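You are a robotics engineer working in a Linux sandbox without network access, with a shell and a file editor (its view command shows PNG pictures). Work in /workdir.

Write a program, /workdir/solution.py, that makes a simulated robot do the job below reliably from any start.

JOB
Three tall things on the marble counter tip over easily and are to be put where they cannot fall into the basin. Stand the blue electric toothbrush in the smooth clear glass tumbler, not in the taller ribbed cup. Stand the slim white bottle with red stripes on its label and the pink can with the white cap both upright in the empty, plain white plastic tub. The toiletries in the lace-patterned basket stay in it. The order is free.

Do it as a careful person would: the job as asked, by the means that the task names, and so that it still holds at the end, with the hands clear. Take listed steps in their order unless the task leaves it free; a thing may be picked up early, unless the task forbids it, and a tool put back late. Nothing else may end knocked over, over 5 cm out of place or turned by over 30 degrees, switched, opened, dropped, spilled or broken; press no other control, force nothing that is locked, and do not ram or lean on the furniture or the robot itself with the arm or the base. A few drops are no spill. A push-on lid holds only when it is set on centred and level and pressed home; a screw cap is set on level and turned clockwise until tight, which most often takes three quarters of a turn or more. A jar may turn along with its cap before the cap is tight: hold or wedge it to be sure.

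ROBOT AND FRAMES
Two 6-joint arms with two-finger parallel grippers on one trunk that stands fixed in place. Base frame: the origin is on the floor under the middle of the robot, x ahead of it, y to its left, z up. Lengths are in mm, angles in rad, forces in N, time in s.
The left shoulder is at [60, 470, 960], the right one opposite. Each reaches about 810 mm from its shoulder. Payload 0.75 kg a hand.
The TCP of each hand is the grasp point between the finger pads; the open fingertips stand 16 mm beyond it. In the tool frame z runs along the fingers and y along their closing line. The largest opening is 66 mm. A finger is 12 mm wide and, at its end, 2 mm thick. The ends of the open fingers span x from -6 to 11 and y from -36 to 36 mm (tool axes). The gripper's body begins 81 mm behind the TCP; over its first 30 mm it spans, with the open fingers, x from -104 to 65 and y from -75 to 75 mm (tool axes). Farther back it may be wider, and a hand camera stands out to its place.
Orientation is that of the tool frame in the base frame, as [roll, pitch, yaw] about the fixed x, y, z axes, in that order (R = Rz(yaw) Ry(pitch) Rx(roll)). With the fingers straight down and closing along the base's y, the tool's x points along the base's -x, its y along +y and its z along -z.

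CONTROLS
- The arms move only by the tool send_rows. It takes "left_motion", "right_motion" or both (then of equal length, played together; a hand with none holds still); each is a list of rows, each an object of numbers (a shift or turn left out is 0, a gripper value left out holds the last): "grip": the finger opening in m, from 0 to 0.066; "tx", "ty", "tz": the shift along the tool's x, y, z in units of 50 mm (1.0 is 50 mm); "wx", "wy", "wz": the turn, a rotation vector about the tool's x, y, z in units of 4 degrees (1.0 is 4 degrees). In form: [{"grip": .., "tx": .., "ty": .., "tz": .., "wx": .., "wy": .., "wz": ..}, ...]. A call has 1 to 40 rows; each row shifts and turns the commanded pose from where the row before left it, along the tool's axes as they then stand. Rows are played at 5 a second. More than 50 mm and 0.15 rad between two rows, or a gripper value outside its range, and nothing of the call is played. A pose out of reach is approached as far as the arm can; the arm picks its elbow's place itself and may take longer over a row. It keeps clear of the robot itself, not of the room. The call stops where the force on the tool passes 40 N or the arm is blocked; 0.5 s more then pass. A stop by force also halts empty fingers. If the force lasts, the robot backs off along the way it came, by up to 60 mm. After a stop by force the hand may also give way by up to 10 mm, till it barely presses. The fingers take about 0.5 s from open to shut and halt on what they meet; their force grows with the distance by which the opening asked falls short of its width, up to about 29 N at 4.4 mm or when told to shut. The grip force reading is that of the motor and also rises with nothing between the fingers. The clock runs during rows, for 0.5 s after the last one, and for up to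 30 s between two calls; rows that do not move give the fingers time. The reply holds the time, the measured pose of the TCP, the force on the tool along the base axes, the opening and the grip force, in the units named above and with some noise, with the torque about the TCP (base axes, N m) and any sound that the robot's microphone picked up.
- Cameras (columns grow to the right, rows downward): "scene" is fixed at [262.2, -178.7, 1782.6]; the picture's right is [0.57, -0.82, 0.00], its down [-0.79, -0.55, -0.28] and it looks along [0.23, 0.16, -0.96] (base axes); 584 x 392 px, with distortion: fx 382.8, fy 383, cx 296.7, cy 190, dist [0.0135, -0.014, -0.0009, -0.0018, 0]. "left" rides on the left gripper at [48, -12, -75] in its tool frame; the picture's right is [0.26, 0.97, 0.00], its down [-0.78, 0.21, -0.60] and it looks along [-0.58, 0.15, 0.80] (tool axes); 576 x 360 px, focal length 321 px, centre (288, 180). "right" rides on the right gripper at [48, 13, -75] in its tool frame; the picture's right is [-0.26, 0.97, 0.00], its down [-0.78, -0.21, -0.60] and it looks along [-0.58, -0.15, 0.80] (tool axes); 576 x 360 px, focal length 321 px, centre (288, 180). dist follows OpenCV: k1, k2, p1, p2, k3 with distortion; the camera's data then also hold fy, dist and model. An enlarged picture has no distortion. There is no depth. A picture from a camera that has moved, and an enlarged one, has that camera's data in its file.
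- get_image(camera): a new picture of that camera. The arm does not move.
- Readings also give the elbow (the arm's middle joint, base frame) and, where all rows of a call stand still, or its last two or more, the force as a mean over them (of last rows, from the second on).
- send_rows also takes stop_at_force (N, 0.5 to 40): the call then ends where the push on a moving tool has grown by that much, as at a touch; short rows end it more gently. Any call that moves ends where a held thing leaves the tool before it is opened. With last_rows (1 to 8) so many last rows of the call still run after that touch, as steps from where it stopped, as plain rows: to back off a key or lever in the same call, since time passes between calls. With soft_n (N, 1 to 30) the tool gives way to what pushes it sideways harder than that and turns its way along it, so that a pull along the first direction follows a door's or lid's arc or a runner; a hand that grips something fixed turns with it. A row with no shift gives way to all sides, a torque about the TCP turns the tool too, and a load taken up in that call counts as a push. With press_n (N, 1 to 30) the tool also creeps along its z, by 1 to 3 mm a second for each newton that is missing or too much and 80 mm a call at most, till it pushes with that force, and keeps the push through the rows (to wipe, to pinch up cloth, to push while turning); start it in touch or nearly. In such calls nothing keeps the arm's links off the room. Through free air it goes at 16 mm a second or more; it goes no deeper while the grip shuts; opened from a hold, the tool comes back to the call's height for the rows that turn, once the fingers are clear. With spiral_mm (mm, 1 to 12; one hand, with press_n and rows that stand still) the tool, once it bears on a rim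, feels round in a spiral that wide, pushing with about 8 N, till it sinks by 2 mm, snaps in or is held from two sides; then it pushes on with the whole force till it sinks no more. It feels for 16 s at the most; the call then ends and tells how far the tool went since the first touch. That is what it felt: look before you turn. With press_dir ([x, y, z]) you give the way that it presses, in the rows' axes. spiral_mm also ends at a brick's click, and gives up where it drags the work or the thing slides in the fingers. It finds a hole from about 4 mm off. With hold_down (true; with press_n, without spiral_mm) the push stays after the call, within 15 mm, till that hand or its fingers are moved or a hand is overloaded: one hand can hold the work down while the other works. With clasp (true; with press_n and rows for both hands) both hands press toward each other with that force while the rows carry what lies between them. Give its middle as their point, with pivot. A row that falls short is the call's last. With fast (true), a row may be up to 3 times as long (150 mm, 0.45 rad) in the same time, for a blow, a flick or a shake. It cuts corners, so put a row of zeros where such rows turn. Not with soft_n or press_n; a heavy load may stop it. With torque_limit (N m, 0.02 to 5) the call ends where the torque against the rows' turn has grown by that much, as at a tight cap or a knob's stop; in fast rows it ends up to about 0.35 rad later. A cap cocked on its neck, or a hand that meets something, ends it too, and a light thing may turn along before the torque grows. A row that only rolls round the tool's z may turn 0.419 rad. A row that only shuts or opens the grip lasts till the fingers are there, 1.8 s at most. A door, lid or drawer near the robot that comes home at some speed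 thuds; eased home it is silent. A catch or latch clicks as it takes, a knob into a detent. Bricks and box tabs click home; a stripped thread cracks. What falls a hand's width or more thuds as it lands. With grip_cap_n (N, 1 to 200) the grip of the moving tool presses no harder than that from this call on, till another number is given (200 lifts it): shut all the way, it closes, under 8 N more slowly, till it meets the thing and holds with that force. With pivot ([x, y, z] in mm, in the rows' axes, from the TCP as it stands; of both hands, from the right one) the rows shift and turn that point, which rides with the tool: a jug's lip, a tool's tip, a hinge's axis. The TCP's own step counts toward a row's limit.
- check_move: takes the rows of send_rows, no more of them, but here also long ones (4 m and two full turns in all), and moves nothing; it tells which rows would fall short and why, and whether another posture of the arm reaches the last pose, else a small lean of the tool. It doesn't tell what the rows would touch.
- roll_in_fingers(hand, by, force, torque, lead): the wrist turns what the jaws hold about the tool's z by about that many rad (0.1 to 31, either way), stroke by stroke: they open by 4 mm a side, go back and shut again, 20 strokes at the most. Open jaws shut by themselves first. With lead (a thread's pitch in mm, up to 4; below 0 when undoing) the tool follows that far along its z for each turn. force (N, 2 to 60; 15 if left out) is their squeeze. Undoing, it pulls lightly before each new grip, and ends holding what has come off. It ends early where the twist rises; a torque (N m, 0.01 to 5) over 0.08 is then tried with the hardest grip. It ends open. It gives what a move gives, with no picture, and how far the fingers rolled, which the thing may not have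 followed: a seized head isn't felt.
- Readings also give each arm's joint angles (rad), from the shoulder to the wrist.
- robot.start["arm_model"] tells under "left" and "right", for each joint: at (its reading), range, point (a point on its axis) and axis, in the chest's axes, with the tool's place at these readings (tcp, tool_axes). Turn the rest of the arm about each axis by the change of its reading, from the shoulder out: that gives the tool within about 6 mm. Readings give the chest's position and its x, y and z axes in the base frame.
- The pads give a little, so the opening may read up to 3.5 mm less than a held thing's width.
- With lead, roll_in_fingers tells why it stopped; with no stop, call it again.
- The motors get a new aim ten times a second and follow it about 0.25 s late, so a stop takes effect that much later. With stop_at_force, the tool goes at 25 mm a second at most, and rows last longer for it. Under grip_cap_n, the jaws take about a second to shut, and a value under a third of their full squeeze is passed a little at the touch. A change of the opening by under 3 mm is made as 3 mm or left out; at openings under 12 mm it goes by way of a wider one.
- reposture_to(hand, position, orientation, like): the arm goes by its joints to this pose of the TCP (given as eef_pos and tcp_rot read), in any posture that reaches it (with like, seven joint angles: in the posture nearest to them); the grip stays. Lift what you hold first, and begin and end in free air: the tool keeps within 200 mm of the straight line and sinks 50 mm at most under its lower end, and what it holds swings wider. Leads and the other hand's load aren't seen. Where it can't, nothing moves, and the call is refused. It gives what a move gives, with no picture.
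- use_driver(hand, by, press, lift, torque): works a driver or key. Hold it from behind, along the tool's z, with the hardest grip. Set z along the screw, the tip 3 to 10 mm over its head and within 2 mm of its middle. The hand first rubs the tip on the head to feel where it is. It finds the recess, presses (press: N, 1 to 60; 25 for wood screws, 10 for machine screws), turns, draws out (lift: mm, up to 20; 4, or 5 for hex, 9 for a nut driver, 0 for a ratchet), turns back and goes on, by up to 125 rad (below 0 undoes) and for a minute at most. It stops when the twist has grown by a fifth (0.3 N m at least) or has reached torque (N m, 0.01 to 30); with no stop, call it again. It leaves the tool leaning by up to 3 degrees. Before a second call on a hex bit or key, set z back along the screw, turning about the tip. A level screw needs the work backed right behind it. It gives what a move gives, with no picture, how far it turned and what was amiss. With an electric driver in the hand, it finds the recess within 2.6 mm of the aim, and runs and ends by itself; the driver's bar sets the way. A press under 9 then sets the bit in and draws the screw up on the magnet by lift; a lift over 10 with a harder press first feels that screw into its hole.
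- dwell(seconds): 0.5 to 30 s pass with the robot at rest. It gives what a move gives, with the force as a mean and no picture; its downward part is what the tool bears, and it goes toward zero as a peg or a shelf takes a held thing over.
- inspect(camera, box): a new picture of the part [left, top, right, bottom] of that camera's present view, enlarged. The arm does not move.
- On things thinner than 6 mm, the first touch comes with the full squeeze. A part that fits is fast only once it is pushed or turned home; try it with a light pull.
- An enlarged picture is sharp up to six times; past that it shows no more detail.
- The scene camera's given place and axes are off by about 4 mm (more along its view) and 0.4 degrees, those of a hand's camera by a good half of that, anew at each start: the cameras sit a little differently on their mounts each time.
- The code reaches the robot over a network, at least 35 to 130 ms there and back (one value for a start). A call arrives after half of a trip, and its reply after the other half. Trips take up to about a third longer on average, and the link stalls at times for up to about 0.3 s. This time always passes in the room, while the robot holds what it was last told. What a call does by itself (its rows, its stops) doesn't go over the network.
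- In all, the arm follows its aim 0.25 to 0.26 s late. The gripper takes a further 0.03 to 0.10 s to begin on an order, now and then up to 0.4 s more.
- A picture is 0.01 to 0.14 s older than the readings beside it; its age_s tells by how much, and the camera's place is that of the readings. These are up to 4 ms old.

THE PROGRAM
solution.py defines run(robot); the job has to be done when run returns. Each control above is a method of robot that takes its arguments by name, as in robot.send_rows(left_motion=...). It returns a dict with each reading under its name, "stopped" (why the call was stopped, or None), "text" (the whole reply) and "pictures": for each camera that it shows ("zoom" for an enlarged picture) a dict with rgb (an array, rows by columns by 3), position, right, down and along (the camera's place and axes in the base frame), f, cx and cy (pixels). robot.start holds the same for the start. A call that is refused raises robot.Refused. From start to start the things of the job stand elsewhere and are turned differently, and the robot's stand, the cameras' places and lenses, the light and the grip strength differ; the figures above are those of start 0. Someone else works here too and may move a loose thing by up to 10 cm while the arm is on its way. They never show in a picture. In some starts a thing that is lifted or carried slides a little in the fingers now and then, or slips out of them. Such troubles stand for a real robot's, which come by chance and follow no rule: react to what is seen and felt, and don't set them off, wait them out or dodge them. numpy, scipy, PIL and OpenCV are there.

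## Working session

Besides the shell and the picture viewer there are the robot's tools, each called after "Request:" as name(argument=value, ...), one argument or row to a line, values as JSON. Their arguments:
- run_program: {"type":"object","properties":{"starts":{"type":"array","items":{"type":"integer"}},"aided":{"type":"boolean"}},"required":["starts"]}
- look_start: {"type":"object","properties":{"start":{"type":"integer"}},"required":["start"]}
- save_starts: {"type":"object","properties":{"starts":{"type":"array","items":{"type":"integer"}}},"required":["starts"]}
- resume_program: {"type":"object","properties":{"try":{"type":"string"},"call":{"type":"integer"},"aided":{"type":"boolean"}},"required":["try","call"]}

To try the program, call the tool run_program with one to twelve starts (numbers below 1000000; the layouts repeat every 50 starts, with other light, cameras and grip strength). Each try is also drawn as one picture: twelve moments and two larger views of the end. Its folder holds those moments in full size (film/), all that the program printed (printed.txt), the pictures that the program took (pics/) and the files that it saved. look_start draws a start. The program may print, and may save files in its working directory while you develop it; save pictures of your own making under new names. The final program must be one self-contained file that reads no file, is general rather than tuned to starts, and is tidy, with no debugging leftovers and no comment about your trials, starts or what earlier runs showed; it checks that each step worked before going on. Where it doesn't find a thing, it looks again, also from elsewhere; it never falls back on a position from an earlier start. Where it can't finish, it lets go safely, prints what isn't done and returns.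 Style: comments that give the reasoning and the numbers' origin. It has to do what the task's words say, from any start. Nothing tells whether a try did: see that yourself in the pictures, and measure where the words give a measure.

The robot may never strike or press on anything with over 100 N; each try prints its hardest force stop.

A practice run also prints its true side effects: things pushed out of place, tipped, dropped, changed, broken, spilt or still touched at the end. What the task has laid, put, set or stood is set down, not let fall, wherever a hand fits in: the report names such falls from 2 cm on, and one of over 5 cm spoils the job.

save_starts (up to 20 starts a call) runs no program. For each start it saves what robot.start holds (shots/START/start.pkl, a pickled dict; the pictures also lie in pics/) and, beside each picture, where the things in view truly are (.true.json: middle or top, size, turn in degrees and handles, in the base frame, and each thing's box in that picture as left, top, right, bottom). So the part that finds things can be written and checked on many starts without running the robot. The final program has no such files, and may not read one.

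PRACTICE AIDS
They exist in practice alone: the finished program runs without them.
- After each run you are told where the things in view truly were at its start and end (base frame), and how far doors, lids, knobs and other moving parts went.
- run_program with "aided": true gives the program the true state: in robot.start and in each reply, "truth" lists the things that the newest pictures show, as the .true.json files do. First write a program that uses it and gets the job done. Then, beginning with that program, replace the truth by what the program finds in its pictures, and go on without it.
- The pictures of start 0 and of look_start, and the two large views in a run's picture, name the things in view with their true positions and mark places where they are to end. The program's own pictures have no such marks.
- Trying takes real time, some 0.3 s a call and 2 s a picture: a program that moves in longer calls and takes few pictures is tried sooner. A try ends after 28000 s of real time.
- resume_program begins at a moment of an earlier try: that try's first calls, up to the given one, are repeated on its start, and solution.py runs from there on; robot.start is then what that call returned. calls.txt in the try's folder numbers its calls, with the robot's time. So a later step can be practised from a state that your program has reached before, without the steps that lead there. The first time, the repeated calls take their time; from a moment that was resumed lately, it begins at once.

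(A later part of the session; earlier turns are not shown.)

Request:
run_program(
  starts=[3,4,6,8,9,11,13,15,16,18,20,21],
  aided=true,
)

```text
start 3: the program ran to its end; ended at 296 s after 158 calls; force stops 0; side effects: none; picture: runs/015_start3/film.png
truly, at the start (base frame, mm): electric toothbrush middle [501.0, -188.0, 1002.0], turned 62.0 degrees; tooth glass top [594.0, -190.0, 907.0], turned 47.0 degrees; colour developer bottle middle [603.0, 161.0, 966.0], turned -61.0 degrees; white plastic tub top [479.0, -26.0, 899.0], turned -27.0 degrees; hair mousse can middle [650.0, -74.0, 985.0], turned 89.0 degrees; white plastic tub middle [479.0, -26.0, 934.0], turned -27.0 degrees; washing machine half load key middle [181.0, -779.0, 768.0], slid to -0.0 (shut 0.0, open 4.0); electric toothbrush head middle [512.0, -194.0, 1103.0], turned to -0.0 degrees (shut 0.0, open 360.0); hair gel tube middle [712.0, 64.0, 1015.0], turned -135.0 degrees; tooth glass middle [594.0, -190.0, 941.0], turned 47.0 degrees; deodorant stick middle [714.0, 143.0, 985.0], turned -110.0 degrees
truly, at the end (base frame, mm): electric toothbrush middle [595.0, -191.0, 1014.0], turned 62.0 degrees; colour developer bottle middle [478.0, 2.0, 970.0], turned -119.0 degrees; hair mousse can middle [478.0, -63.0, 989.0], turned 81.0 degrees; white plastic tub middle [479.0, -26.0, 934.0], turned -27.0 degrees
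truly, parts that move: washing machine half load key slides from 0 (shut) to 4 (open) mm: -0 at the start, -0 to -0 on the way, -0 at the end; electric toothbrush head turns from 0 (shut) to 360 (open) degrees: -0 at the start, -0 to -0 on the way, 0 at the end; electric toothbrush button slides from 0 (shut) to 4 (open) mm: -0 at the start, -0 to -0 on the way, -0 at the end; basin hot tap turns from 0 (shut) to 180 (open) degrees: 0 at the start, 0 to 0 on the way, 0 at the end; basin plug slides from 0 (shut) to 8 (open) mm: 8 at the start, 8 to 8 on the way, 8 at the end; basin plug rod slides from 0 (shut) to 20 (open) mm: -0 at the start, -0 to -0 on the way, -0 at the end
cpu 141 100:WRONG bottle [-31. -74.   0.] | 105:the bottle moved; looking again

start 4: the program ran to its end; ended at 248 s after 145 calls; force stops 0; side effects: none; picture: runs/015_start4/film.png
truly, at the start (base frame, mm): electric toothbrush middle [409.0, -206.0, 1002.0], turned -44.0 degrees; colour developer bottle middle [622.0, 191.0, 966.0], turned 95.0 degrees; white plastic tub top [454.0, -75.0, 899.0], turned 125.0 degrees; hair mousse can middle [696.0, -189.0, 985.0], turned -64.0 degrees; electric toothbrush head middle [401.0, -215.0, 1103.0], turned to -0.0 degrees (shut 0.0, open 360.0); electric toothbrush button middle [396.0, -220.0, 985.0], slid to -0.0 (shut 0.0, open 4.0); white plastic tub middle [454.0, -75.0, 934.0], turned 125.0 degrees; tooth glass middle [528.0, -238.0, 941.0], turned -168.0 degrees; hair gel tube middle [712.0, 14.0, 1015.0], turned -135.0 degrees; deodorant stick middle [714.0, 93.0, 985.0], turned -110.0 degrees
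truly, at the end (base frame, mm): electric toothbrush middle [530.0, -242.0, 1014.0], turned -52.0 degrees; colour developer bottle middle [468.0, -50.0, 970.0], turned 36.0 degrees; hair mousse can middle [434.0, -97.0, 989.0], turned -56.0 degrees; electric toothbrush head middle [520.0, -249.0, 1115.0], turned to -0.0 degrees (shut 0.0, open 360.0); white plastic tub middle [454.0, -75.0, 934.0], turned 125.0 degrees; electric toothbrush button middle [514.0, -254.0, 997.0], slid to -0.0 (shut 0.0, open 4.0)
truly, parts that move: electric toothbrush head turns from 0 (shut) to 360 (open) degrees: -0 at the start, -0 to -0 on the way, -0 at the end; electric toothbrush button slides from 0 (shut) to 4 (open) mm: -0 at the start, -0 to -0 on the way, -0 at the end; basin hot tap turns from 0 (shut) to 180 (open) degrees: 0 at the start, 0 to 0 on the way, 0 at the end; basin plug slides from 0 (shut) to 8 (open) mm: 8 at the start, 8 to 8 on the way, 8 at the end; basin plug rod slides from 0 (shut) to 20 (open) mm: -0 at the start, -0 to -0 on the way, -0 at the end; basin cold tap turns from 0 (shut) to 180 (open) degrees: 0 at the start, 0 to 0 on the way, 0 at the end
cpu 104 8:WRONG glass [26. 50.  0.]

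start 6: the program ran to its end; ended at 342 s after 186 calls; force stops 2, the hardest at 40 N; side effects: none; picture: runs/015_start6/film.png
truly, at the start (base frame, mm): electric toothbrush middle [454.0, -95.0, 1002.0], turned -87.0 degrees; tooth glass top [564.0, -129.0, 907.0], turned -169.0 degrees; colour developer bottle middle [543.0, 316.0, 966.0], turned 39.0 degrees; white plastic tub top [463.0, 38.0, 899.0], turned -118.0 degrees; hair mousse can middle [684.0, -56.0, 985.0], turned -82.0 degrees; white plastic tub middle [463.0, 38.0, 934.0], turned -118.0 degrees; electric toothbrush head middle [442.0, -96.0, 1103.0], turned to -0.0 degrees (shut 0.0, open 360.0); electric toothbrush button middle [435.0, -96.0, 985.0], slid to -0.0 (shut 0.0, open 4.0); hair gel tube middle [712.0, 114.0, 1015.0], turned -135.0 degrees; deodorant stick middle [714.0, 193.0, 985.0], turned -110.0 degrees; tooth glass middle [564.0, -129.0, 941.0], turned -169.0 degrees; dental floss card middle [719.0, 258.0, 968.0], turned -95.0 degrees
truly, at the end (base frame, mm): electric toothbrush middle [562.0, -129.0, 1014.0], turned -102.0 degrees; tooth glass top [564.0, -129.0, 907.0], turned -169.0 degrees; colour developer bottle middle [497.0, 30.0, 970.0], turned -40.0 degrees; hair mousse can middle [427.0, 38.0, 989.0], turned -98.0 degrees; white plastic tub middle [463.0, 38.0, 934.0], turned -118.0 degrees; electric toothbrush head middle [551.0, -126.0, 1115.0], turned to -0.0 degrees (shut 0.0, open 360.0); electric toothbrush button middle [543.0, -125.0, 997.0], slid to -0.0 (shut 0.0, open 4.0)
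truly, parts that move: electric toothbrush head turns from 0 (shut) to 360 (open) degrees: -0 at the start, -0 to -0 on the way, -0 at the end; electric toothbrush button slides from 0 (shut) to 4 (open) mm: -0 at the start, -0 to -0 on the way, -0 at the end; basin hot tap turns from 0 (shut) to 180 (open) degrees: 0 at the start, 0 to 0 on the way, 0 at the end; basin plug slides from 0 (shut) to 8 (open) mm: 8 at the start, 8 to 8 on the way, 8 at the end; basin plug rod slides from 0 (shut) to 20 (open) mm: -0 at the start, -0 to -0 on the way, -0 at the end
cpu 156 0:HIDE glass | 36:the bottle slid in the fingers; looking again | 104:the right arm was stopped: stopped in row 3 (right hand): the force on the tool passed its limit at 40 N (the readings are from after the stop); the commanded pose is now the measured one | 106:the right arm was stopped: stopped in row 4 (right hand): the force on the tool passed its limit at 40 N (the readings are from after the stop); the commanded pose is now the measured one

start 8: the program ran to its end; ended at 409 s after 219 calls; force stops 0; side effects: none; picture: runs/015_start8/film.png
truly, at the start (base frame, mm): electric toothbrush middle [432.0, -193.0, 1002.0], turned 5.0 degrees; tooth glass top [547.0, -199.0, 907.0], turned 21.0 degrees; colour developer bottle middle [604.0, 235.0, 966.0], turned -154.0 degrees; white plastic tub top [510.0, 14.0, 899.0], turned 65.0 degrees; hair mousse can middle [692.0, -87.0, 985.0], turned 133.0 degrees; white plastic tub middle [510.0, 14.0, 934.0], turned 65.0 degrees; electric toothbrush head middle [433.0, -205.0, 1103.0], turned to -0.0 degrees (shut 0.0, open 360.0); electric toothbrush button middle [433.0, -212.0, 985.0], slid to -0.0 (shut 0.0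, open 4.0)
truly, at the end (base frame, mm): electric toothbrush middle [542.0, -196.0, 1014.0], turned -4.0 degrees; tooth glass top [547.0, -199.0, 907.0], turned 21.0 degrees; colour developer bottle middle [481.0, 12.0, 970.0], turned 166.0 degrees; white plastic tub top [511.0, 14.0, 899.0], turned 65.0 degrees; hair mousse can middle [556.0, 5.0, 989.0], turned 102.0 degrees; electric toothbrush head middle [541.0, -208.0, 1115.0], turned to 0.0 degrees (shut 0.0, open 360.0); electric toothbrush button middle [540.0, -216.0, 997.0], slid to -0.0 (shut 0.0, open 4.0)
truly, parts that move: electric toothbrush head turns from 0 (shut) to 360 (open) degrees: -0 at the start, -0 to -0 on the way, 0 at the end; electric toothbrush button slides from 0 (shut) to 4 (open) mm: -0 at the start, -0 to -0 on the way, -0 at the end; basin hot tap turns from 0 (shut) to 180 (open) degrees: 0 at the start, 0 to 0 on the way, 0 at the end; basin plug rod slides from 0 (shut) to 20 (open) mm: -0 at the start, -0 to -0 on the way, -0 at the end
cpu 189 36:the can slid in the fingers; looking again | 65:the bottle slid in the fingers; looking again | 70:WRONG bottle [-36. -21.   0.] | 75:the bottle moved; looking again

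start 9: the program ran to its end; ended at 234 s after 147 calls; force stops 0; side effects: none; picture: runs/015_start9/film.png
truly, at the start (base frame, mm): electric toothbrush middle [381.0, -55.0, 1002.0], turned 90.0 degrees; tooth glass top [571.0, -185.0, 907.0], turned 121.0 degrees; colour developer bottle middle [625.0, 108.0, 966.0], turned 101.0 degrees; white plastic tub top [510.0, -33.0, 899.0], turned -173.0 degrees; hair mousse can middle [698.0, -98.0, 985.0], turned 176.0 degrees; electric toothbrush head middle [393.0, -55.0, 1103.0], turned to -0.0 degrees (shut 0.0, open 360.0); white plastic tub middle [510.0, -33.0, 934.0], turned -173.0 degrees; tooth glass middle [571.0, -185.0, 941.0], turned 121.0 degrees
truly, at the end (base frame, mm): electric toothbrush middle [570.0, -188.0, 1014.0], turned 68.0 degrees; colour developer bottle middle [518.0, -6.0, 970.0], turned 70.0 degrees; hair mousse can middle [512.0, -54.0, 989.0], turned -158.0 degrees
truly, parts that move: electric toothbrush head turns from 0 (shut) to 360 (open) degrees: -0 at the start, -0 to -0 on the way, 0 at the end; electric toothbrush button slides from 0 (shut) to 4 (open) mm: -0 at the start, -0 to -0 on the way, -0 at the end; basin hot tap turns from 0 (shut) to 180 (open) degrees: 0 at the start, 0 to 0 on the way, 0 at the end; basin plug rod slides from 0 (shut) to 20 (open) mm: -0 at the start, -0 to -0 on the way, -0 at the end; basin cold tap turns from 0 (shut) to 180 (open) degrees: 0 at the start, 0 to 0 on the way, 0 at the end
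cpu 79 8:WRONG tub [28. 37.  0.]

start 11: the program ran to its end; ended at 340 s after 157 calls; force stops 0; side effects: none; picture: runs/015_start11/film.png
truly, at the start (base frame, mm): electric toothbrush middle [514.0, -247.0, 1002.0], turned -27.0 degrees; tooth glass top [600.0, -210.0, 907.0], turned 180.0 degrees; colour developer bottle middle [577.0, 136.0, 966.0], turned 25.0 degrees; white plastic tub top [466.0, -88.0, 899.0], turned 162.0 degrees; hair mousse can middle [684.0, -210.0, 985.0], turned 14.0 degrees; white plastic tub middle [466.0, -88.0, 934.0], turned 162.0 degrees; electric toothbrush head middle [509.0, -258.0, 1103.0], turned to -0.0 degrees (shut 0.0, open 360.0); electric toothbrush button middle [505.0, -265.0, 985.0], slid to -0.0 (shut 0.0, open 4.0); tooth glass middle [600.0, -210.0, 941.0], turned 180.0 degrees; hair gel tube middle [712.0, 14.0, 1015.0], turned -135.0 degrees; deodorant stick middle [714.0, 93.0, 985.0], turned -110.0 degrees
truly, at the end (base frame, mm): electric toothbrush middle [601.0, -210.0, 1014.0], turned -23.0 degrees; colour developer bottle middle [482.0, -57.0, 970.0], turned -35.0 degrees; white plastic tub top [466.0, -88.0, 899.0], turned 162.0 degrees; hair mousse can middle [441.0, -115.0, 989.0], turned 15.0 degrees; white plastic tub middle [466.0, -88.0, 934.0], turned 162.0 degrees
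truly, parts that move: electric toothbrush head turns from 0 (shut) to 360 (open) degrees: -0 at the start, -0 to -0 on the way, 0 at the end; electric toothbrush button slides from 0 (shut) to 4 (open) mm: -0 at the start, -0 to -0 on the way, -0 at the end; basin hot tap turns from 0 (shut) to 180 (open) degrees: 0 at the start, 0 to 0 on the way, 0 at the end
cpu 185 0:HIDE bottle

start 13: the program ran to its end; ended at 295 s after 181 calls; force stops 0; side effects: none; picture: runs/015_start13/film.png
truly, at the start (base frame, mm): electric toothbrush middle [459.0, -79.0, 1002.0], turned -31.0 degrees; tooth glass top [552.0, -147.0, 907.0], turned -49.0 degrees; colour developer bottle middle [525.0, 200.0, 966.0], turned 163.0 degrees; white plastic tub top [488.0, 52.0, 899.0], turned 179.0 degrees; hair mousse can middle [596.0, -9.0, 985.0], turned 102.0 degrees; electric toothbrush head middle [453.0, -89.0, 1103.0], turned to 0.0 degrees (shut 0.0, open 360.0); white plastic tub middle [488.0, 52.0, 934.0], turned 179.0 degrees; electric toothbrush button middle [449.0, -96.0, 985.0], slid to -0.0 (shut 0.0, open 4.0); tooth glass middle [552.0, -147.0, 941.0], turned -49.0 degrees
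truly, at the end (base frame, mm): electric toothbrush middle [549.0, -151.0, 1014.0], turned -39.0 degrees; tooth glass top [552.0, -147.0, 907.0], turned -49.0 degrees; colour developer bottle middle [472.0, 82.0, 970.0], turned 125.0 degrees; white plastic tub top [488.0, 52.0, 899.0], turned 179.0 degrees; hair mousse can middle [499.0, 19.0, 989.0], turned 109.0 degrees; electric toothbrush head middle [541.0, -161.0, 1115.0], turned to -0.0 degrees (shut 0.0, open 360.0); electric toothbrush button middle [537.0, -167.0, 997.0], slid to -0.0 (shut 0.0, open 4.0); white plastic tub middle [488.0, 52.0, 934.0], turned 179.0 degrees
truly, parts that move: electric toothbrush head turns from 0 (shut) to 360 (open) degrees: 0 at the start, 0 to 0 on the way, -0 at the end; electric toothbrush button slides from 0 (shut) to 4 (open) mm: -0 at the start, -0 to -0 on the way, -0 at the end; basin hot tap turns from 0 (shut) to 180 (open) degrees: 0 at the start, 0 to 0 on the way, 0 at the end; basin plug rod slides from 0 (shut) to 20 (open) mm: -0 at the start, -0 to -0 on the way, -0 at the end
cpu 106 8:WRONG glass [64. 50.  0.] | 39:the glass is no longer where it was; looking again

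start 15: the program ran to its end; ended at 428 s after 244 calls; force stops 0; side effects: none; picture: runs/015_start15/film.png
truly, at the start (base frame, mm): electric toothbrush middle [497.0, -159.0, 1002.0], turned -156.0 degrees; tooth glass top [594.0, -184.0, 907.0], turned 146.0 degrees; colour developer bottle middle [595.0, 217.0, 966.0], turned -113.0 degrees; white plastic tub top [500.0, 18.0, 899.0], turned 139.0 degrees; hair mousse can middle [635.0, -60.0, 985.0], turned -163.0 degrees; white plastic tub middle [500.0, 18.0, 934.0], turned 139.0 degrees; electric toothbrush head middle [492.0, -148.0, 1103.0], turned to -0.0 degrees (shut 0.0, open 360.0); electric toothbrush button middle [489.0, -142.0, 985.0], slid to -0.0 (shut 0.0, open 4.0)
truly, at the end (base frame, mm): electric toothbrush middle [591.0, -184.0, 1014.0], turned -172.0 degrees; tooth glass top [594.0, -184.0, 907.0], turned 146.0 degrees; colour developer bottle middle [527.0, 35.0, 970.0], turned 4.0 degrees; hair mousse can middle [477.0, 5.0, 989.0], turned -147.0 degrees
truly, parts that move: electric toothbrush head turns from 0 (shut) to 360 (open) degrees: -0 at the start, -0 to -0 on the way, 0 at the end; electric toothbrush button slides from 0 (shut) to 4 (open) mm: -0 at the start, -0 to -0 on the way, -0 at the end; basin hot tap turns from 0 (shut) to 180 (open) degrees: 0 at the start, 0 to 0 on the way, 0 at the end; basin plug slides from 0 (shut) to 8 (open) mm: 8 at the start, 8 to 8 on the way, 8 at the end; basin plug rod slides from 0 (shut) to 20 (open) mm: -0 at the start, -0 to -0 on the way, -0 at the end
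cpu 181 72:the left arm was stopped: stopped in row 6 (left hand): the held thing left the tool; the commanded pose is now the measured one; looking again | 189:the can slid in the fingers; looking again

start 16: the program ran to its end; ended at 294 s after 152 calls; force stops 0; side effects: none; picture: runs/015_start16/film.png
truly, at the start (base frame, mm): electric toothbrush middle [523.0, -113.0, 1002.0], turned 169.0 degrees; tooth glass top [600.0, -110.0, 907.0], turned 180.0 degrees; colour developer bottle middle [533.0, 242.0, 966.0], turned -62.0 degrees; white plastic tub top [478.0, 17.0, 899.0], turned -87.0 degrees; hair mousse can middle [605.0, 81.0, 985.0], turned 3.0 degrees; electric toothbrush head middle [525.0, -101.0, 1103.0], turned to -0.0 degrees (shut 0.0, open 360.0); white plastic tub middle [478.0, 17.0, 934.0], turned -87.0 degrees; electric toothbrush button middle [527.0, -94.0, 985.0], slid to -0.0 (shut 0.0, open 4.0); tooth glass middle [600.0, -110.0, 941.0], turned 180.0 degrees; hair gel tube middle [712.0, 114.0, 1015.0], turned -135.0 degrees; deodorant stick middle [714.0, 193.0, 985.0], turned -110.0 degrees; dental floss card middle [719.0, 258.0, 968.0], turned -95.0 degrees
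truly, at the end (base frame, mm): electric toothbrush middle [600.0, -112.0, 1014.0], turned 164.0 degrees; colour developer bottle middle [444.0, 27.0, 970.0], turned -91.0 degrees; white plastic tub top [478.0, 17.0, 899.0], turned -87.0 degrees; hair mousse can middle [510.0, 3.0, 989.0], turned -12.0 degrees; white plastic tub middle [478.0, 17.0, 934.0], turned -87.0 degrees
truly, parts that move: electric toothbrush head turns from 0 (shut) to 360 (open) degrees: -0 at the start, -0 to -0 on the way, 0 at the end; electric toothbrush button slides from 0 (shut) to 4 (open) mm: -0 at the start, -0 to -0 on the way, -0 at the end; basin hot tap turns from 0 (shut) to 180 (open) degrees: 0 at the start, 0 to 0 on the way, 0 at the end; basin plug slides from 0 (shut) to 8 (open) mm: 8 at the start, 8 to 8 on the way, 8 at the end
cpu 145 0:HIDE glass

start 18: the program ran to its end; ended at 336 s after 172 calls; force stops 0; side effects: none; picture: runs/015_start18/film.png
truly, at the start (base frame, mm): electric toothbrush middle [526.0, -219.0, 1002.0], turned 87.0 degrees; tooth glass top [599.0, -245.0, 907.0], turned 1.0 degrees; colour developer bottle middle [548.0, 102.0, 966.0], turned 126.0 degrees; hair mousse can middle [706.0, -152.0, 985.0], turned -77.0 degrees; electric toothbrush head middle [538.0, -220.0, 1103.0], turned to 0.0 degrees (shut 0.0, open 360.0); electric toothbrush button middle [545.0, -220.0, 985.0], slid to -0.0 (shut 0.0, open 4.0); white plastic tub middle [482.0, -105.0, 934.0], turned 97.0 degrees; tooth glass middle [599.0, -245.0, 941.0], turned 1.0 degrees; hair gel tube middle [712.0, -36.0, 1015.0], turned -135.0 degrees
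truly, at the end (base frame, mm): electric toothbrush middle [597.0, -247.0, 1014.0], turned 79.0 degrees; colour developer bottle middle [513.0, -118.0, 970.0], turned 170.0 degrees; hair mousse can middle [452.0, -91.0, 989.0], turned -70.0 degrees; white plastic tub middle [482.0, -105.0, 934.0], turned 97.0 degrees
truly, parts that move: electric toothbrush head turns from 0 (shut) to 360 (open) degrees: 0 at the start, 0 to 0 on the way, -0 at the end; electric toothbrush button slides from 0 (shut) to 4 (open) mm: -0 at the start, -0 to -0 on the way, -0 at the end
cpu 159 8:WRONG can [ 21. -91.   0.] | 13:the can moved; looking again | 23:the glass moved; looking again

start 20: the program ran to its end; ended at 299 s after 162 calls; force stops 0; side effects: none; picture: runs/015_start20/film.png
truly, at the start (base frame, mm): electric toothbrush middle [517.0, -86.0, 1002.0], turned -176.0 degrees; tooth glass top [600.0, -110.0, 907.0], turned 180.0 degrees; colour developer bottle middle [506.0, 180.0, 966.0], turned 0.0 degrees; white plastic tub top [513.0, 62.0, 899.0], turned 79.0 degrees; hair mousse can middle [684.0, -74.0, 985.0], turned 37.0 degrees; white plastic tub middle [513.0, 62.0, 934.0], turned 79.0 degrees; electric toothbrush head middle [516.0, -74.0, 1103.0], turned to 0.0 degrees (shut 0.0, open 360.0); washing machine half load key middle [181.0, -729.0, 768.0], slid to -0.0 (shut 0.0, open 4.0); tooth glass middle [600.0, -110.0, 941.0], turned 180.0 degrees
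truly, at the end (base frame, mm): electric toothbrush middle [604.0, -108.0, 1014.0], turned -175.0 degrees; colour developer bottle middle [548.0, 73.0, 970.0], turned -16.0 degrees; white plastic tub top [513.0, 62.0, 899.0], turned 79.0 degrees; hair mousse can middle [482.0, 62.0, 989.0], turned 25.0 degrees
truly, parts that move: electric toothbrush head turns from 0 (shut) to 360 (open) degrees: 0 at the start, 0 to 0 on the way, -0 at the end; washing machine half load key slides from 0 (shut) to 4 (open) mm: -0 at the start, -0 to -0 on the way, -0 at the end; basin hot tap turns from 0 (shut) to 180 (open) degrees: 0 at the start, 0 to 0 on the way, 0 at the end; basin plug rod slides from 0 (shut) to 20 (open) mm: -0 at the start, -0 to -0 on the way, -0 at the end
cpu 139 0:HIDE can

start 21: the program ran to its end; ended at 280 s after 155 calls; force stops 0; side effects: none; picture: runs/015_start21/film.png
truly, at the start (base frame, mm): electric toothbrush middle [437.0, -147.0, 1002.0], turned 44.0 degrees; tooth glass top [572.0, -178.0, 907.0], turned 175.0 degrees; colour developer bottle middle [610.0, 254.0, 966.0], turned 150.0 degrees; white plastic tub top [488.0, -16.0, 899.0], turned -20.0 degrees; hair mousse can middle [684.0, -71.0, 985.0], turned 56.0 degrees; electric toothbrush head middle [445.0, -156.0, 1103.0], turned to -0.0 degrees (shut 0.0, open 360.0); electric toothbrush button middle [450.0, -161.0, 985.0], slid to -0.0 (shut 0.0, open 4.0); white plastic tub middle [488.0, -16.0, 934.0], turned -20.0 degrees; tooth glass middle [572.0, -178.0, 941.0], turned 175.0 degrees; hair gel tube middle [712.0, 64.0, 1015.0], turned -135.0 degrees
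truly, at the end (base frame, mm): electric toothbrush middle [569.0, -176.0, 1014.0], turned 37.0 degrees; tooth glass top [572.0, -178.0, 907.0], turned 175.0 degrees; colour developer bottle middle [490.0, 15.0, 970.0], turned 105.0 degrees; white plastic tub top [488.0, -16.0, 899.0], turned -20.0 degrees; hair mousse can middle [493.0, -58.0, 989.0], turned 62.0 degrees
truly, parts that move: electric toothbrush head turns from 0 (shut) to 360 (open) degrees: -0 at the start, -0 to -0 on the way, -0 at the end; electric toothbrush button slides from 0 (shut) to 4 (open) mm: -0 at the start, -0 to -0 on the way, -0 at the end; basin plug slides from 0 (shut) to 8 (open) mm: 8 at the start, 8 to 8 on the way, 8 at the end; basin hot tap turns from 0 (shut) to 180 (open) degrees: 0 at the start, 0 to 0 on the way, 0 at the end; basin plug rod slides from 0 (shut) to 20 (open) mm: -0 at the start, -0 to -0 on the way, -0 at the end
cpu 121 0:HIDE tub
```

```bash
cd /workdir; ls; ls dev src; wc -l src/*.py; ls tries* runs* 2>/dev/null | head -40
```

```text
dev
pics
runs
shots
solution.py
src
start0
dev:
aided1.py
build.py
cache_scene.py
calib.py
col.py
drop.py
e4.py
e5.py
ed.py
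fspan.py
geo.py
h_bottle.png
h_brush.png
h_can.png
hooks.py
lib.py
logs.py
m0.png
m1.png
m2.png
m3.png
m_survey.py
montage.py
o.png
o2.png
pert.py
show.py
stats.py
summ.py
t1.py
t2.py
t3.py
t4.py
t5.py
t6.py
t7.py
t8.py
tdrift.py
teval.py
tfall0.py
tfalse.py
tforce.py
tghost.py
thand.py
theld.py
theld2.py
theld3.py
theld4.py
tlie.py
tlie2.py
toff.py
tplan.py
tq.py
tres.py
truth.py
tsink.py

src:
a_head.py
b_world.py
c_arm.py
d_plan.py
e_drive.py
f_cam.py
g_fit.py
h_hand.py
i_scene.py
k_work.py
   54 src/a_head.py
  155 src/b_world.py
  178 src/c_arm.py
  217 src/d_plan.py
  100 src/e_drive.py
  104 src/f_cam.py
  187 src/g_fit.py
   45 src/h_hand.py
  296 src/i_scene.py
  482 src/k_work.py
 1818 total
runs:
003_start0
004_start22
005_start0
006_start0
007_start1
007_start10
007_start15
007_start18
007_start2
007_start3
007_start4
007_start5
007_start6
007_start7
007_start8
007_start9
008_start10
008_start11
008_start12
008_start13
008_start14
008_start15
008_start16
008_start17
008_start2
008_start7
008_start8
008_start9
009_start0
009_start1
009_start10
009_start3
010_start0
010_start1
010_start10
010_start3
011_start19
011_start20
011_start21
```

```bash
cd /workdir; cat src/a_head.py src/b_world.py src/c_arm.py
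```

```text
"""Stand the toothbrush in the tumbler, and the bottle and the can in the tub.

Lengths are in mm, angles in rad, all in the robot's base frame.
"""
import itertools
from dataclasses import dataclass, replace
from functools import cached_property, lru_cache

import cv2
import numpy as np
from scipy.spatial.transform import Rotation

UP = np.array([0.0, 0.0, 1.0])
COUNTER = 895.0  # height of the marble top


class Trouble(Exception):
    """A step did not work; the caller looks again and decides how to go on."""


class Stopped(Trouble):
    """The robot cut a move short."""


class Unseen(Trouble):
    """A hand's camera does not show a thing where it should be."""


def unit(v):
    return v / np.linalg.norm(v, axis=-1, keepdims=True)


def heading(angle):
    return np.stack([np.cos(angle), np.sin(angle), np.zeros_like(angle)], -1)


def turned(vector, angle):
    """A vector turned about the vertical."""
    return Rotation.from_rotvec(angle * UP).apply(vector)


def ramp(value, low, high):
    return np.clip((value - low) / (high - low), 0, 1)


def grid(*ranges):
    """All combinations of the values, one to a row."""
    return np.stack(np.meshgrid(*ranges, indexing="ij"), -1).reshape(-1, len(ranges)).astype(float)


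def wrap(angle):
    return (angle + np.pi) % (2 * np.pi) - np.pi


# ---------------------------------------------------------------------------
# The things and the room. All sizes were measured in enlarged pictures.
# ---------------------------------------------------------------------------

# Outlines of the three tall things, as (height over the foot, radius).
PROFILE = {
    "brush": np.array([(0, 15), (106, 15), (123, 12.2), (146, 7.3), (146.5, 6.1), (172, 4.7),
                       (203, 3.6), (215, 4.8)]),
    "bottle": np.array([(0, 22), (99, 22), (103, 20.1), (116, 12.7), (142, 12.2)]),
    "can": np.array([(0, 22.7), (176, 22.7), (178.8, 21.5), (180, 18.7)]),
}
# Their colours as (up to this height, colour); the can's bare foot mirrors the marble.
WHITE, PINK, BLUE, BARE = range(4)
PAINT = {"brush": ((146, BLUE), (215, WHITE)), "bottle": ((142, WHITE),),
         "can": ((35, BARE), (133, PINK), (138, BARE), (180, WHITE))}
# Lines that run round them, as (height, weight). They are short, but little else tells
# height and distance, so they count more than the outline.
SEAMS = {"brush": ((146, 3),), "bottle": ((116, 3), (142, 2)), "can": ((133, 1.5), (138, 1.5))}
PLAIN_FROM = {"brush": 100, "bottle": 99, "can": 139}  # above this there is no print or button
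BALANCE = {"brush": 71.0, "bottle": 60.0, "can": 90.0}  # middle of the outline's volume
# How far each can slide down in the fingers till the pads' lower edges reach its top.
SLIDE_ROOM = {"brush": 55.0, "bottle": 30.0, "can": 50.0}
HOME = {"brush": "glass", "bottle": "tub", "can": "tub"}
FLOOR = {"glass": 12.0, "tub": 4.0}  # inner floor over the counter
RIM = {"glass": 92.0, "tub": 78.0}
GLASS_RADIUS = 38.5  # middle of the tumbler's rim
TUB_HALF = np.array([62.2, 79.6])  # outer edge of the tub's lip
TUB_CORNER = 14.0
TUB_FLOOR_HALF = np.array([49.0, 66.5])
# The marble's edge along the back wall, the side wall and the front, and the basin in it.
# Like the fixtures below, they are given for the room in its middle place.
MARBLE_EDGE = np.array([(843, -700), (843, 319), (500, 319), (487, 270), (458, 180), (432, 130),
                        (400, 85), (352, 0), (298, -100), (262, -200), (249, -300), (246, -700)])
BASIN, BASIN_HALF = np.array([509.0, -466.0]), np.array([174.0, 223.0])


def radius_at(name, height):
    return np.interp(height, *PROFILE[name].T)


def length_of(name):
    return PROFILE[name][-1, 0]


@dataclass
class Grip:
    """Where a thing is held, and how wide the fingers open before and after."""
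    height: float  # over its foot
    depth: float  # of the TCP beyond its axis
    opening: float
    release: float


OPEN = 66.0
# A standing thing is held high up, so that it hangs plumb and the hand stays over the rims:
# the brush by its neck (far from its button at 90, and well within the pads), the others by
# their caps. Beside the can, the fingers leave the bottle with no more room than they need.
GRIP = {"brush": Grip(160, 3, OPEN, OPEN), "bottle": Grip(127, 0, OPEN, 57),
        "can": Grip(140, 0, OPEN, OPEN)}
# A fallen one is held where there is room, at best at its middle. For the marble's sake,
# the fingers stay 7 mm short and open by 9 mm a side.
FALLEN_GRIPS = {name: [Grip(h, -7, *[2 * radius_at(name, h) + 18] * 2) for h in heights]
                for name, heights in (("brush", (55, 128)), ("bottle", (60, 35, 85, 127)),
                                      ("can", (90, 60, 30, 115, 145)))}


@dataclass
class Thing:
    """A loose thing: the middle of its foot, its axis and (the tub) its turn."""
    name: str
    foot: np.ndarray
    axis: np.ndarray
    yaw: float = 0.0

    @property
    def upright(self):
        return self.axis[2] > 0.98

    def at(self, height):
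        return self.foot + np.multiply.outer(height, self.axis)

    def moved(self, by):
        return replace(self, foot=self.foot + by)


def prism(x, y, top, half=(0, 0), yaw=0.0, radius=0.0, wall=0.0):
    """An upright solid: a rectangle grown by radius; with wall, only its shell."""
    return (x, y, COUNTER + top, half[0], half[1], yaw, radius, wall)


def fixtures(shift, walls=True):
    """What stands fixed round the work, given the room's shift against the robot."""
    solids = np.array([
        prism(1330, 0, 2000, half=(500, 2000)),  # back wall with the mirror's frame
        prism(838, 825, 2000, half=(500, 500)),  # door post
        prism(930, 813, 2000, half=(500, 500)),  # tiled side wall
    ] * walls + [
        prism(750, 142, 128, half=(55, 130), yaw=-0.12, radius=16),  # basket
        prism(768, 125, 215, half=(5, 95), yaw=-0.12, radius=28),  # its back row
        prism(712, 64, 237, half=(28, 0), yaw=0.79, radius=14),  # gel tube in it
        prism(714, 143, 177, radius=19),  # deodorant in it
        prism(719, 208, 143, half=(0, 30), yaw=-0.09, radius=10),  # floss card in it
        prism(804, -105, 56, radius=31),  # wax tin
        prism(794, -188, 125, radius=43),  # ribbed cup
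        prism(752, -490, 85, half=(0, 105), radius=42),  # taps
        prism(640, -493, 300, half=(120, 0), radius=16),  # spout
    ])
    solids[:, :2] += shift
    return solids


def solids_of(thing):
    """Prisms that enclose a loose thing."""
    x, y, z = thing.foot
    if thing.name == "glass":
        return [prism(x, y, RIM["glass"], radius=GLASS_RADIUS, wall=2)]
    if thing.name == "tub":
        return [prism(x, y, RIM["tub"], TUB_HALF - TUB_CORNER, thing.yaw, TUB_CORNER - 4, wall=4)]
    # (from, to, radius): the brush's button and head stand out to 23 and 20.
    parts = {"brush": [(0, 100, 23), (100, 140, 15), (140, 195, 8), (195, 215, 20)],
             "bottle": [(0, 108, 22), (108, 142, 13)],
             "can": [(0, 180, 23)]}[thing.name]
    lean = np.hypot(*thing.axis[:2])
    yaw = np.arctan2(thing.axis[1], thing.axis[0])
    solids = []
    for low, high, radius in parts:
        x, y, _ = thing.at((low + high) / 2)
        top = max(thing.at(low)[2], thing.at(high)[2]) + radius * lean - COUNTER
        solids.append(prism(x, y, top, ((high - low) / 2 * lean, 0), yaw, radius))
    return solids


def gather(room, things, without=()):
    loose = [s for t in things.values() if t.name not in without for s in solids_of(t)]
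    return np.vstack([room] + loose)


def gap_to(solids, centres, radii):
    """Least gap between spheres (..., k, 3) and the solids or the counter."""
    c = centres.astype(np.float32)
    gap = c[..., 2] - np.float32(COUNTER)
    for x, y, top, hx, hy, yaw, radius, wall in solids.astype(np.float32):
        dx, dy = c[..., 0] - x, c[..., 1] - y
        u = np.abs(dx * np.cos(yaw) + dy * np.sin(yaw)) - hx
        v = np.abs(dy * np.cos(yaw) - dx * np.sin(yaw)) - hy
        side = np.sqrt(np.maximum(u, 0) ** 2 + np.maximum(v, 0) ** 2) - radius
        side += np.minimum(np.maximum(u, v), 0)
        if wall:
            side = np.abs(side) - wall
        over = c[..., 2] - top
        outside = np.sqrt(np.maximum(side, 0) ** 2 + np.maximum(over, 0) ** 2)
        gap = np.minimum(gap, outside + np.minimum(np.maximum(side, over), 0))
    return (gap - radii).min(-1)


# ---------------------------------------------------------------------------
# The arms. A pose is (x, y, z, yaw, pitch, bank): the fingers point along the
# compass bearing yaw, pitch below level, and their closing line slopes by bank.
# ---------------------------------------------------------------------------

UPPER_ARM, FOREARM, HAND = 305.9, 300.0, 199.7  # from robot.start["arm_model"]
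# From shoulder to wrist. The elbow's friction (3 N m) reads as a force along the arm,
# which passes the robot's 40 N stop when the arm is stretched beyond this.
LONGEST_SPAN = 590.0
SHOULDER = {"left": np.array([60.0, 470.0, 960.0]), "right": np.array([60.0, -470.0, 960.0])}
SIDE = {"left": 1, "right": -1}
# Over the robot's own table, where an arm hides nothing of the counter.
PARK = {side: np.array([125.0, 190.0 * s, 1130.0, -0.9 * s, 1.3, 0.0]) for side, s in SIDE.items()}

# Spheres (x, y, z, radius) in tool axes. A finger's y counts from its inner face.
FINGER = np.array([(2, 2, 12, 5), (-2, 4, 0, 5), (6, 4, 0, 5), (-6, 7, -15, 7), (10, 7, -15, 7),
                   (-9, 11, -32, 9), (13, 11, -32, 9), (-10, 14, -55, 14), (14, 14, -55, 14)])
PALM = np.array([(x, y, -93, 19) for x in (-10, 12) for y in (-58, -30, 0, 30, 58)]
                + [(0, 0, -125, 32), (0, 0, -160, 32), (0, 0, -200, 40),
                   (-45, 0, -125, 18), (-78, 0, -112, 33)])
# Spheres along the forearm, as (distance from the elbow, radius).
FOREARM_SPHERES = np.array([(0, 52), (50, 42), (100, 30), (140, 30), (180, 34), (215, 40),
                            (255, 44)])


def axes_of(pose):
    """The tool's axes as the columns of a matrix, for any stack of poses."""
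    yaw, pitch, bank = pose[..., 3], pose[..., 4, None], pose[..., 5, None]
    ahead, left = heading(yaw), heading(yaw + np.pi / 2)
    over = UP * np.cos(bank) - left * np.sin(bank)
    return np.stack([-ahead * np.sin(pitch) - over * np.cos(pitch),
                     left * np.cos(bank) + UP * np.sin(bank),
                     ahead * np.cos(pitch) - over * np.sin(pitch)], -1)


def pose_of(position, axes, like):
    """The pose for a place and axes, with angles near to those of like."""
    x, y, z = np.moveaxis(axes, -1, 0)
    angles = np.stack([np.arctan2(-y[..., 0], y[..., 1]), np.arctan2(-z[..., 2], -x[..., 2]),
                       np.arcsin(y[..., 2])], -1)
    return np.concatenate([np.broadcast_to(position, angles.shape),
                           like[3:] + wrap(angles - like[3:])], -1)


def shifted(pose, shift):
    return pose + np.concatenate([shift, np.zeros_like(shift)], -1)


def posture(side, pose):
    """Elbow, wrist, the wrist's three angles and how far the joints are from trouble.

    That slack is in mm, an angle counting 100 mm a radian. Trouble is a joint's
    stop, a stretched arm, or a straight wrist, where its two roll axes line up.
    """
    axes = axes_of(pose)
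    wrist = pose[..., :3] - HAND * axes[..., 2]
    out = wrist - SHOULDER[side]
    span = np.linalg.norm(out, axis=-1)
    bearing = np.arctan2(out[..., 1], out[..., 0])
    rise = np.arcsin(out[..., 2] / span) + np.arccos(np.clip(
        (UPPER_ARM ** 2 + span ** 2 - FOREARM ** 2) / (2 * UPPER_ARM * span), -1, 1))
    elbow = SHOULDER[side] + UPPER_ARM * (heading(bearing) * np.cos(rise)[..., None]
                                          + UP * np.sin(rise)[..., None])
    z = unit(wrist - elbow)
    y = heading(bearing + np.pi / 2)
    m = np.stack([np.cross(y, z), y, z], -2) @ axes
    twist = np.arctan2(m[..., 1, 2], m[..., 0, 2])
    bend = np.arccos(np.clip(m[..., 2, 2], -1, 1))
    roll = np.arctan2(m[..., 2, 1], -m[..., 2, 0])
    slack = np.minimum.reduce([
        LONGEST_SPAN - span, span - 220, 100 * (2.2 - rise), 100 * (bend - 0.17),
        100 * (2.15 - bend), 100 * (2.8 - np.abs(twist)), 100 * (3.0 - np.abs(roll))])
    return elbow, wrist, np.stack([twist, bend, roll], -1), slack


def raised(side, pose, height):
    """A pose lifted by height; a nearly stretched arm draws in so as to stretch no more."""
    out = posture(side, pose)[1] - SHOULDER[side]
    span = np.maximum(np.linalg.norm(out, axis=-1, keepdims=True), LONGEST_SPAN - 15)
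    level = out * [1, 1, 0]
    excess = np.linalg.norm(level, axis=-1, keepdims=True) - np.sqrt(span ** 2 - (out[..., 2:] + height) ** 2)
    return shifted(pose, height * UP - np.maximum(excess, 0) * unit(level))


def riding_with(pose, points):
    """Points given in tool axes, in the base frame."""
    return pose[..., None, :3] + points @ np.swapaxes(axes_of(pose), -1, -2)


def arm_spheres(side, pose, opening=OPEN, load=None):
    """Spheres that enclose the arm, its hand and what that holds; and the slack."""
    fingers = [(FINGER + [0, opening / 2, 0, 0]) * [1, s, 1, 1] for s in (1, -1)]
    camera = [(49, -13 * SIDE[side], -83, 17)]
    hand = np.vstack([PALM, camera] + fingers + ([] if load is None else [load]))
    elbow, wrist, _, slack = posture(side, pose)
    share = FOREARM_SPHERES[:, :1] / FOREARM
    forearm = elbow[..., None, :] * (1 - share) + wrist[..., None, :] * share
    centres = np.concatenate([forearm, riding_with(pose, hand[:, :3])], -2)
    return centres, np.concatenate([FOREARM_SPHERES[:, 1], hand[:, 3]]), slack


def load_spheres(held):
    """Spheres round a thing whose foot and axis are given in tool axes."""
    heights = np.arange(18.0, length_of(held.name), 20.0)
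    return np.column_stack([held.at(heights), np.maximum(radius_at(held.name, heights), 12) + 2])


def clearance(side, pose, solids, opening=OPEN, load=None):
    centres, radii, slack = arm_spheres(side, pose, opening, load)
    return gap_to(solids, centres, radii), slack


def load_gap(pose, load, solids):
    return gap_to(solids, riding_with(pose, load[:, :3]), load[:, 3])


def risk(gap, slack):
    """Cost of a pose. The arm is some 5 to 10 mm off its plan, which sets the scale."""
    soft = np.exp(-np.maximum(gap, 0) / 8) + 0.3 * np.exp(-np.maximum(slack, 0) / 8)
    return soft + np.maximum(-gap, 0) / 4 + 3 * (slack < 0) + np.maximum(-slack, 0) / 4


def path_steps(path):
    """Length of each step of a path; a turn counts as the way the wrist goes round."""
    step = np.diff(path, axis=-2)
    return np.sqrt((step[..., :3] ** 2).sum(-1) + ((HAND * step[..., 3:]) ** 2).sum(-1))


def route(side, start, goal, solids, opening=OPEN, load=None, slid=None):
    """A smooth path from start to goal that keeps well clear, and its least gap.

    It is a Bezier curve whose three inner points are found by the cross-entropy
    method. A load that is to end as it began does not tilt on the way; slid is where
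    it would be after a slide, which is kept clear too as far as reach allows.
    """
    rng = np.random.default_rng(0)

    def curves(inner, count):
        t = np.linspace(0, 1, count)[:, None]
        k = np.arange(5)
        weights = np.array([1, 4, 6, 4, 1]) * t ** k * (1 - t) ** (4 - k)
        ends = np.ones(inner.shape[:-2] + (1, 1))
        return weights @ np.concatenate([ends * start, inner, ends * goal], -2)

    def cost(paths):
        steps = path_steps(paths)
        danger = risk(*clearance(side, paths, solids, opening, load))
        if slid is not None:
            danger += 0.3 * ramp(load_gap(paths, slid, solids), 15, -15)
        spin = np.abs(np.diff(posture(side, paths)[2], axis=-2)).max(-1)
        return ((steps + 5) * (0.02 + danger[..., 1:])).sum(-1) + (2 * spin + 10 * spin ** 2).sum(-1)

    line = np.linspace(start, goal, 5)[1:4]
    turning = max(abs(goal[4] - start[4]), abs(goal[5]), abs(start[5])) > 0.3
    free = np.array([1, 1, 1, 1, turning or load is None, turning])
    free = free * min(1.0, 0.3 + path_steps(line).sum() / 150)
    best = None
    for lift, width in ((50, 1.0), (150, 1.6), (0, 2.2)):
        mean = shifted(line, np.tile(lift * UP, (3, 1)))
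        spread = width * np.array([70, 70, 70, 0.35, 0.3, 0.2]) * free * np.ones((3, 1))
        elite = np.array([line, mean])
        for _ in range(9):
            tries = np.concatenate([elite, mean + spread * rng.standard_normal((70, 3, 6))])
            elite = tries[np.argsort(cost(curves(tries, 26)))[:10]]
            mean, spread = elite.mean(0), 0.4 * spread + 0.6 * elite.std(0)
        path = curves(elite[0], 120)
        gap, slack = clearance(side, path, solids, opening, load)
        spin = np.abs(np.diff(posture(side, path)[2], axis=0)).max()
        # The ends are given, so the way between them need be no better than they are.
        sound = slack.min() >= min(0, slack[0], slack[-1]) - 0.5 and spin < 0.5
        least = gap.min() if sound else -np.inf
        if best is None or least > best[1]:
            best = path, least
        if least >= min(20, gap[0] - 3, gap[-1] - 3):
            break
    return best
```

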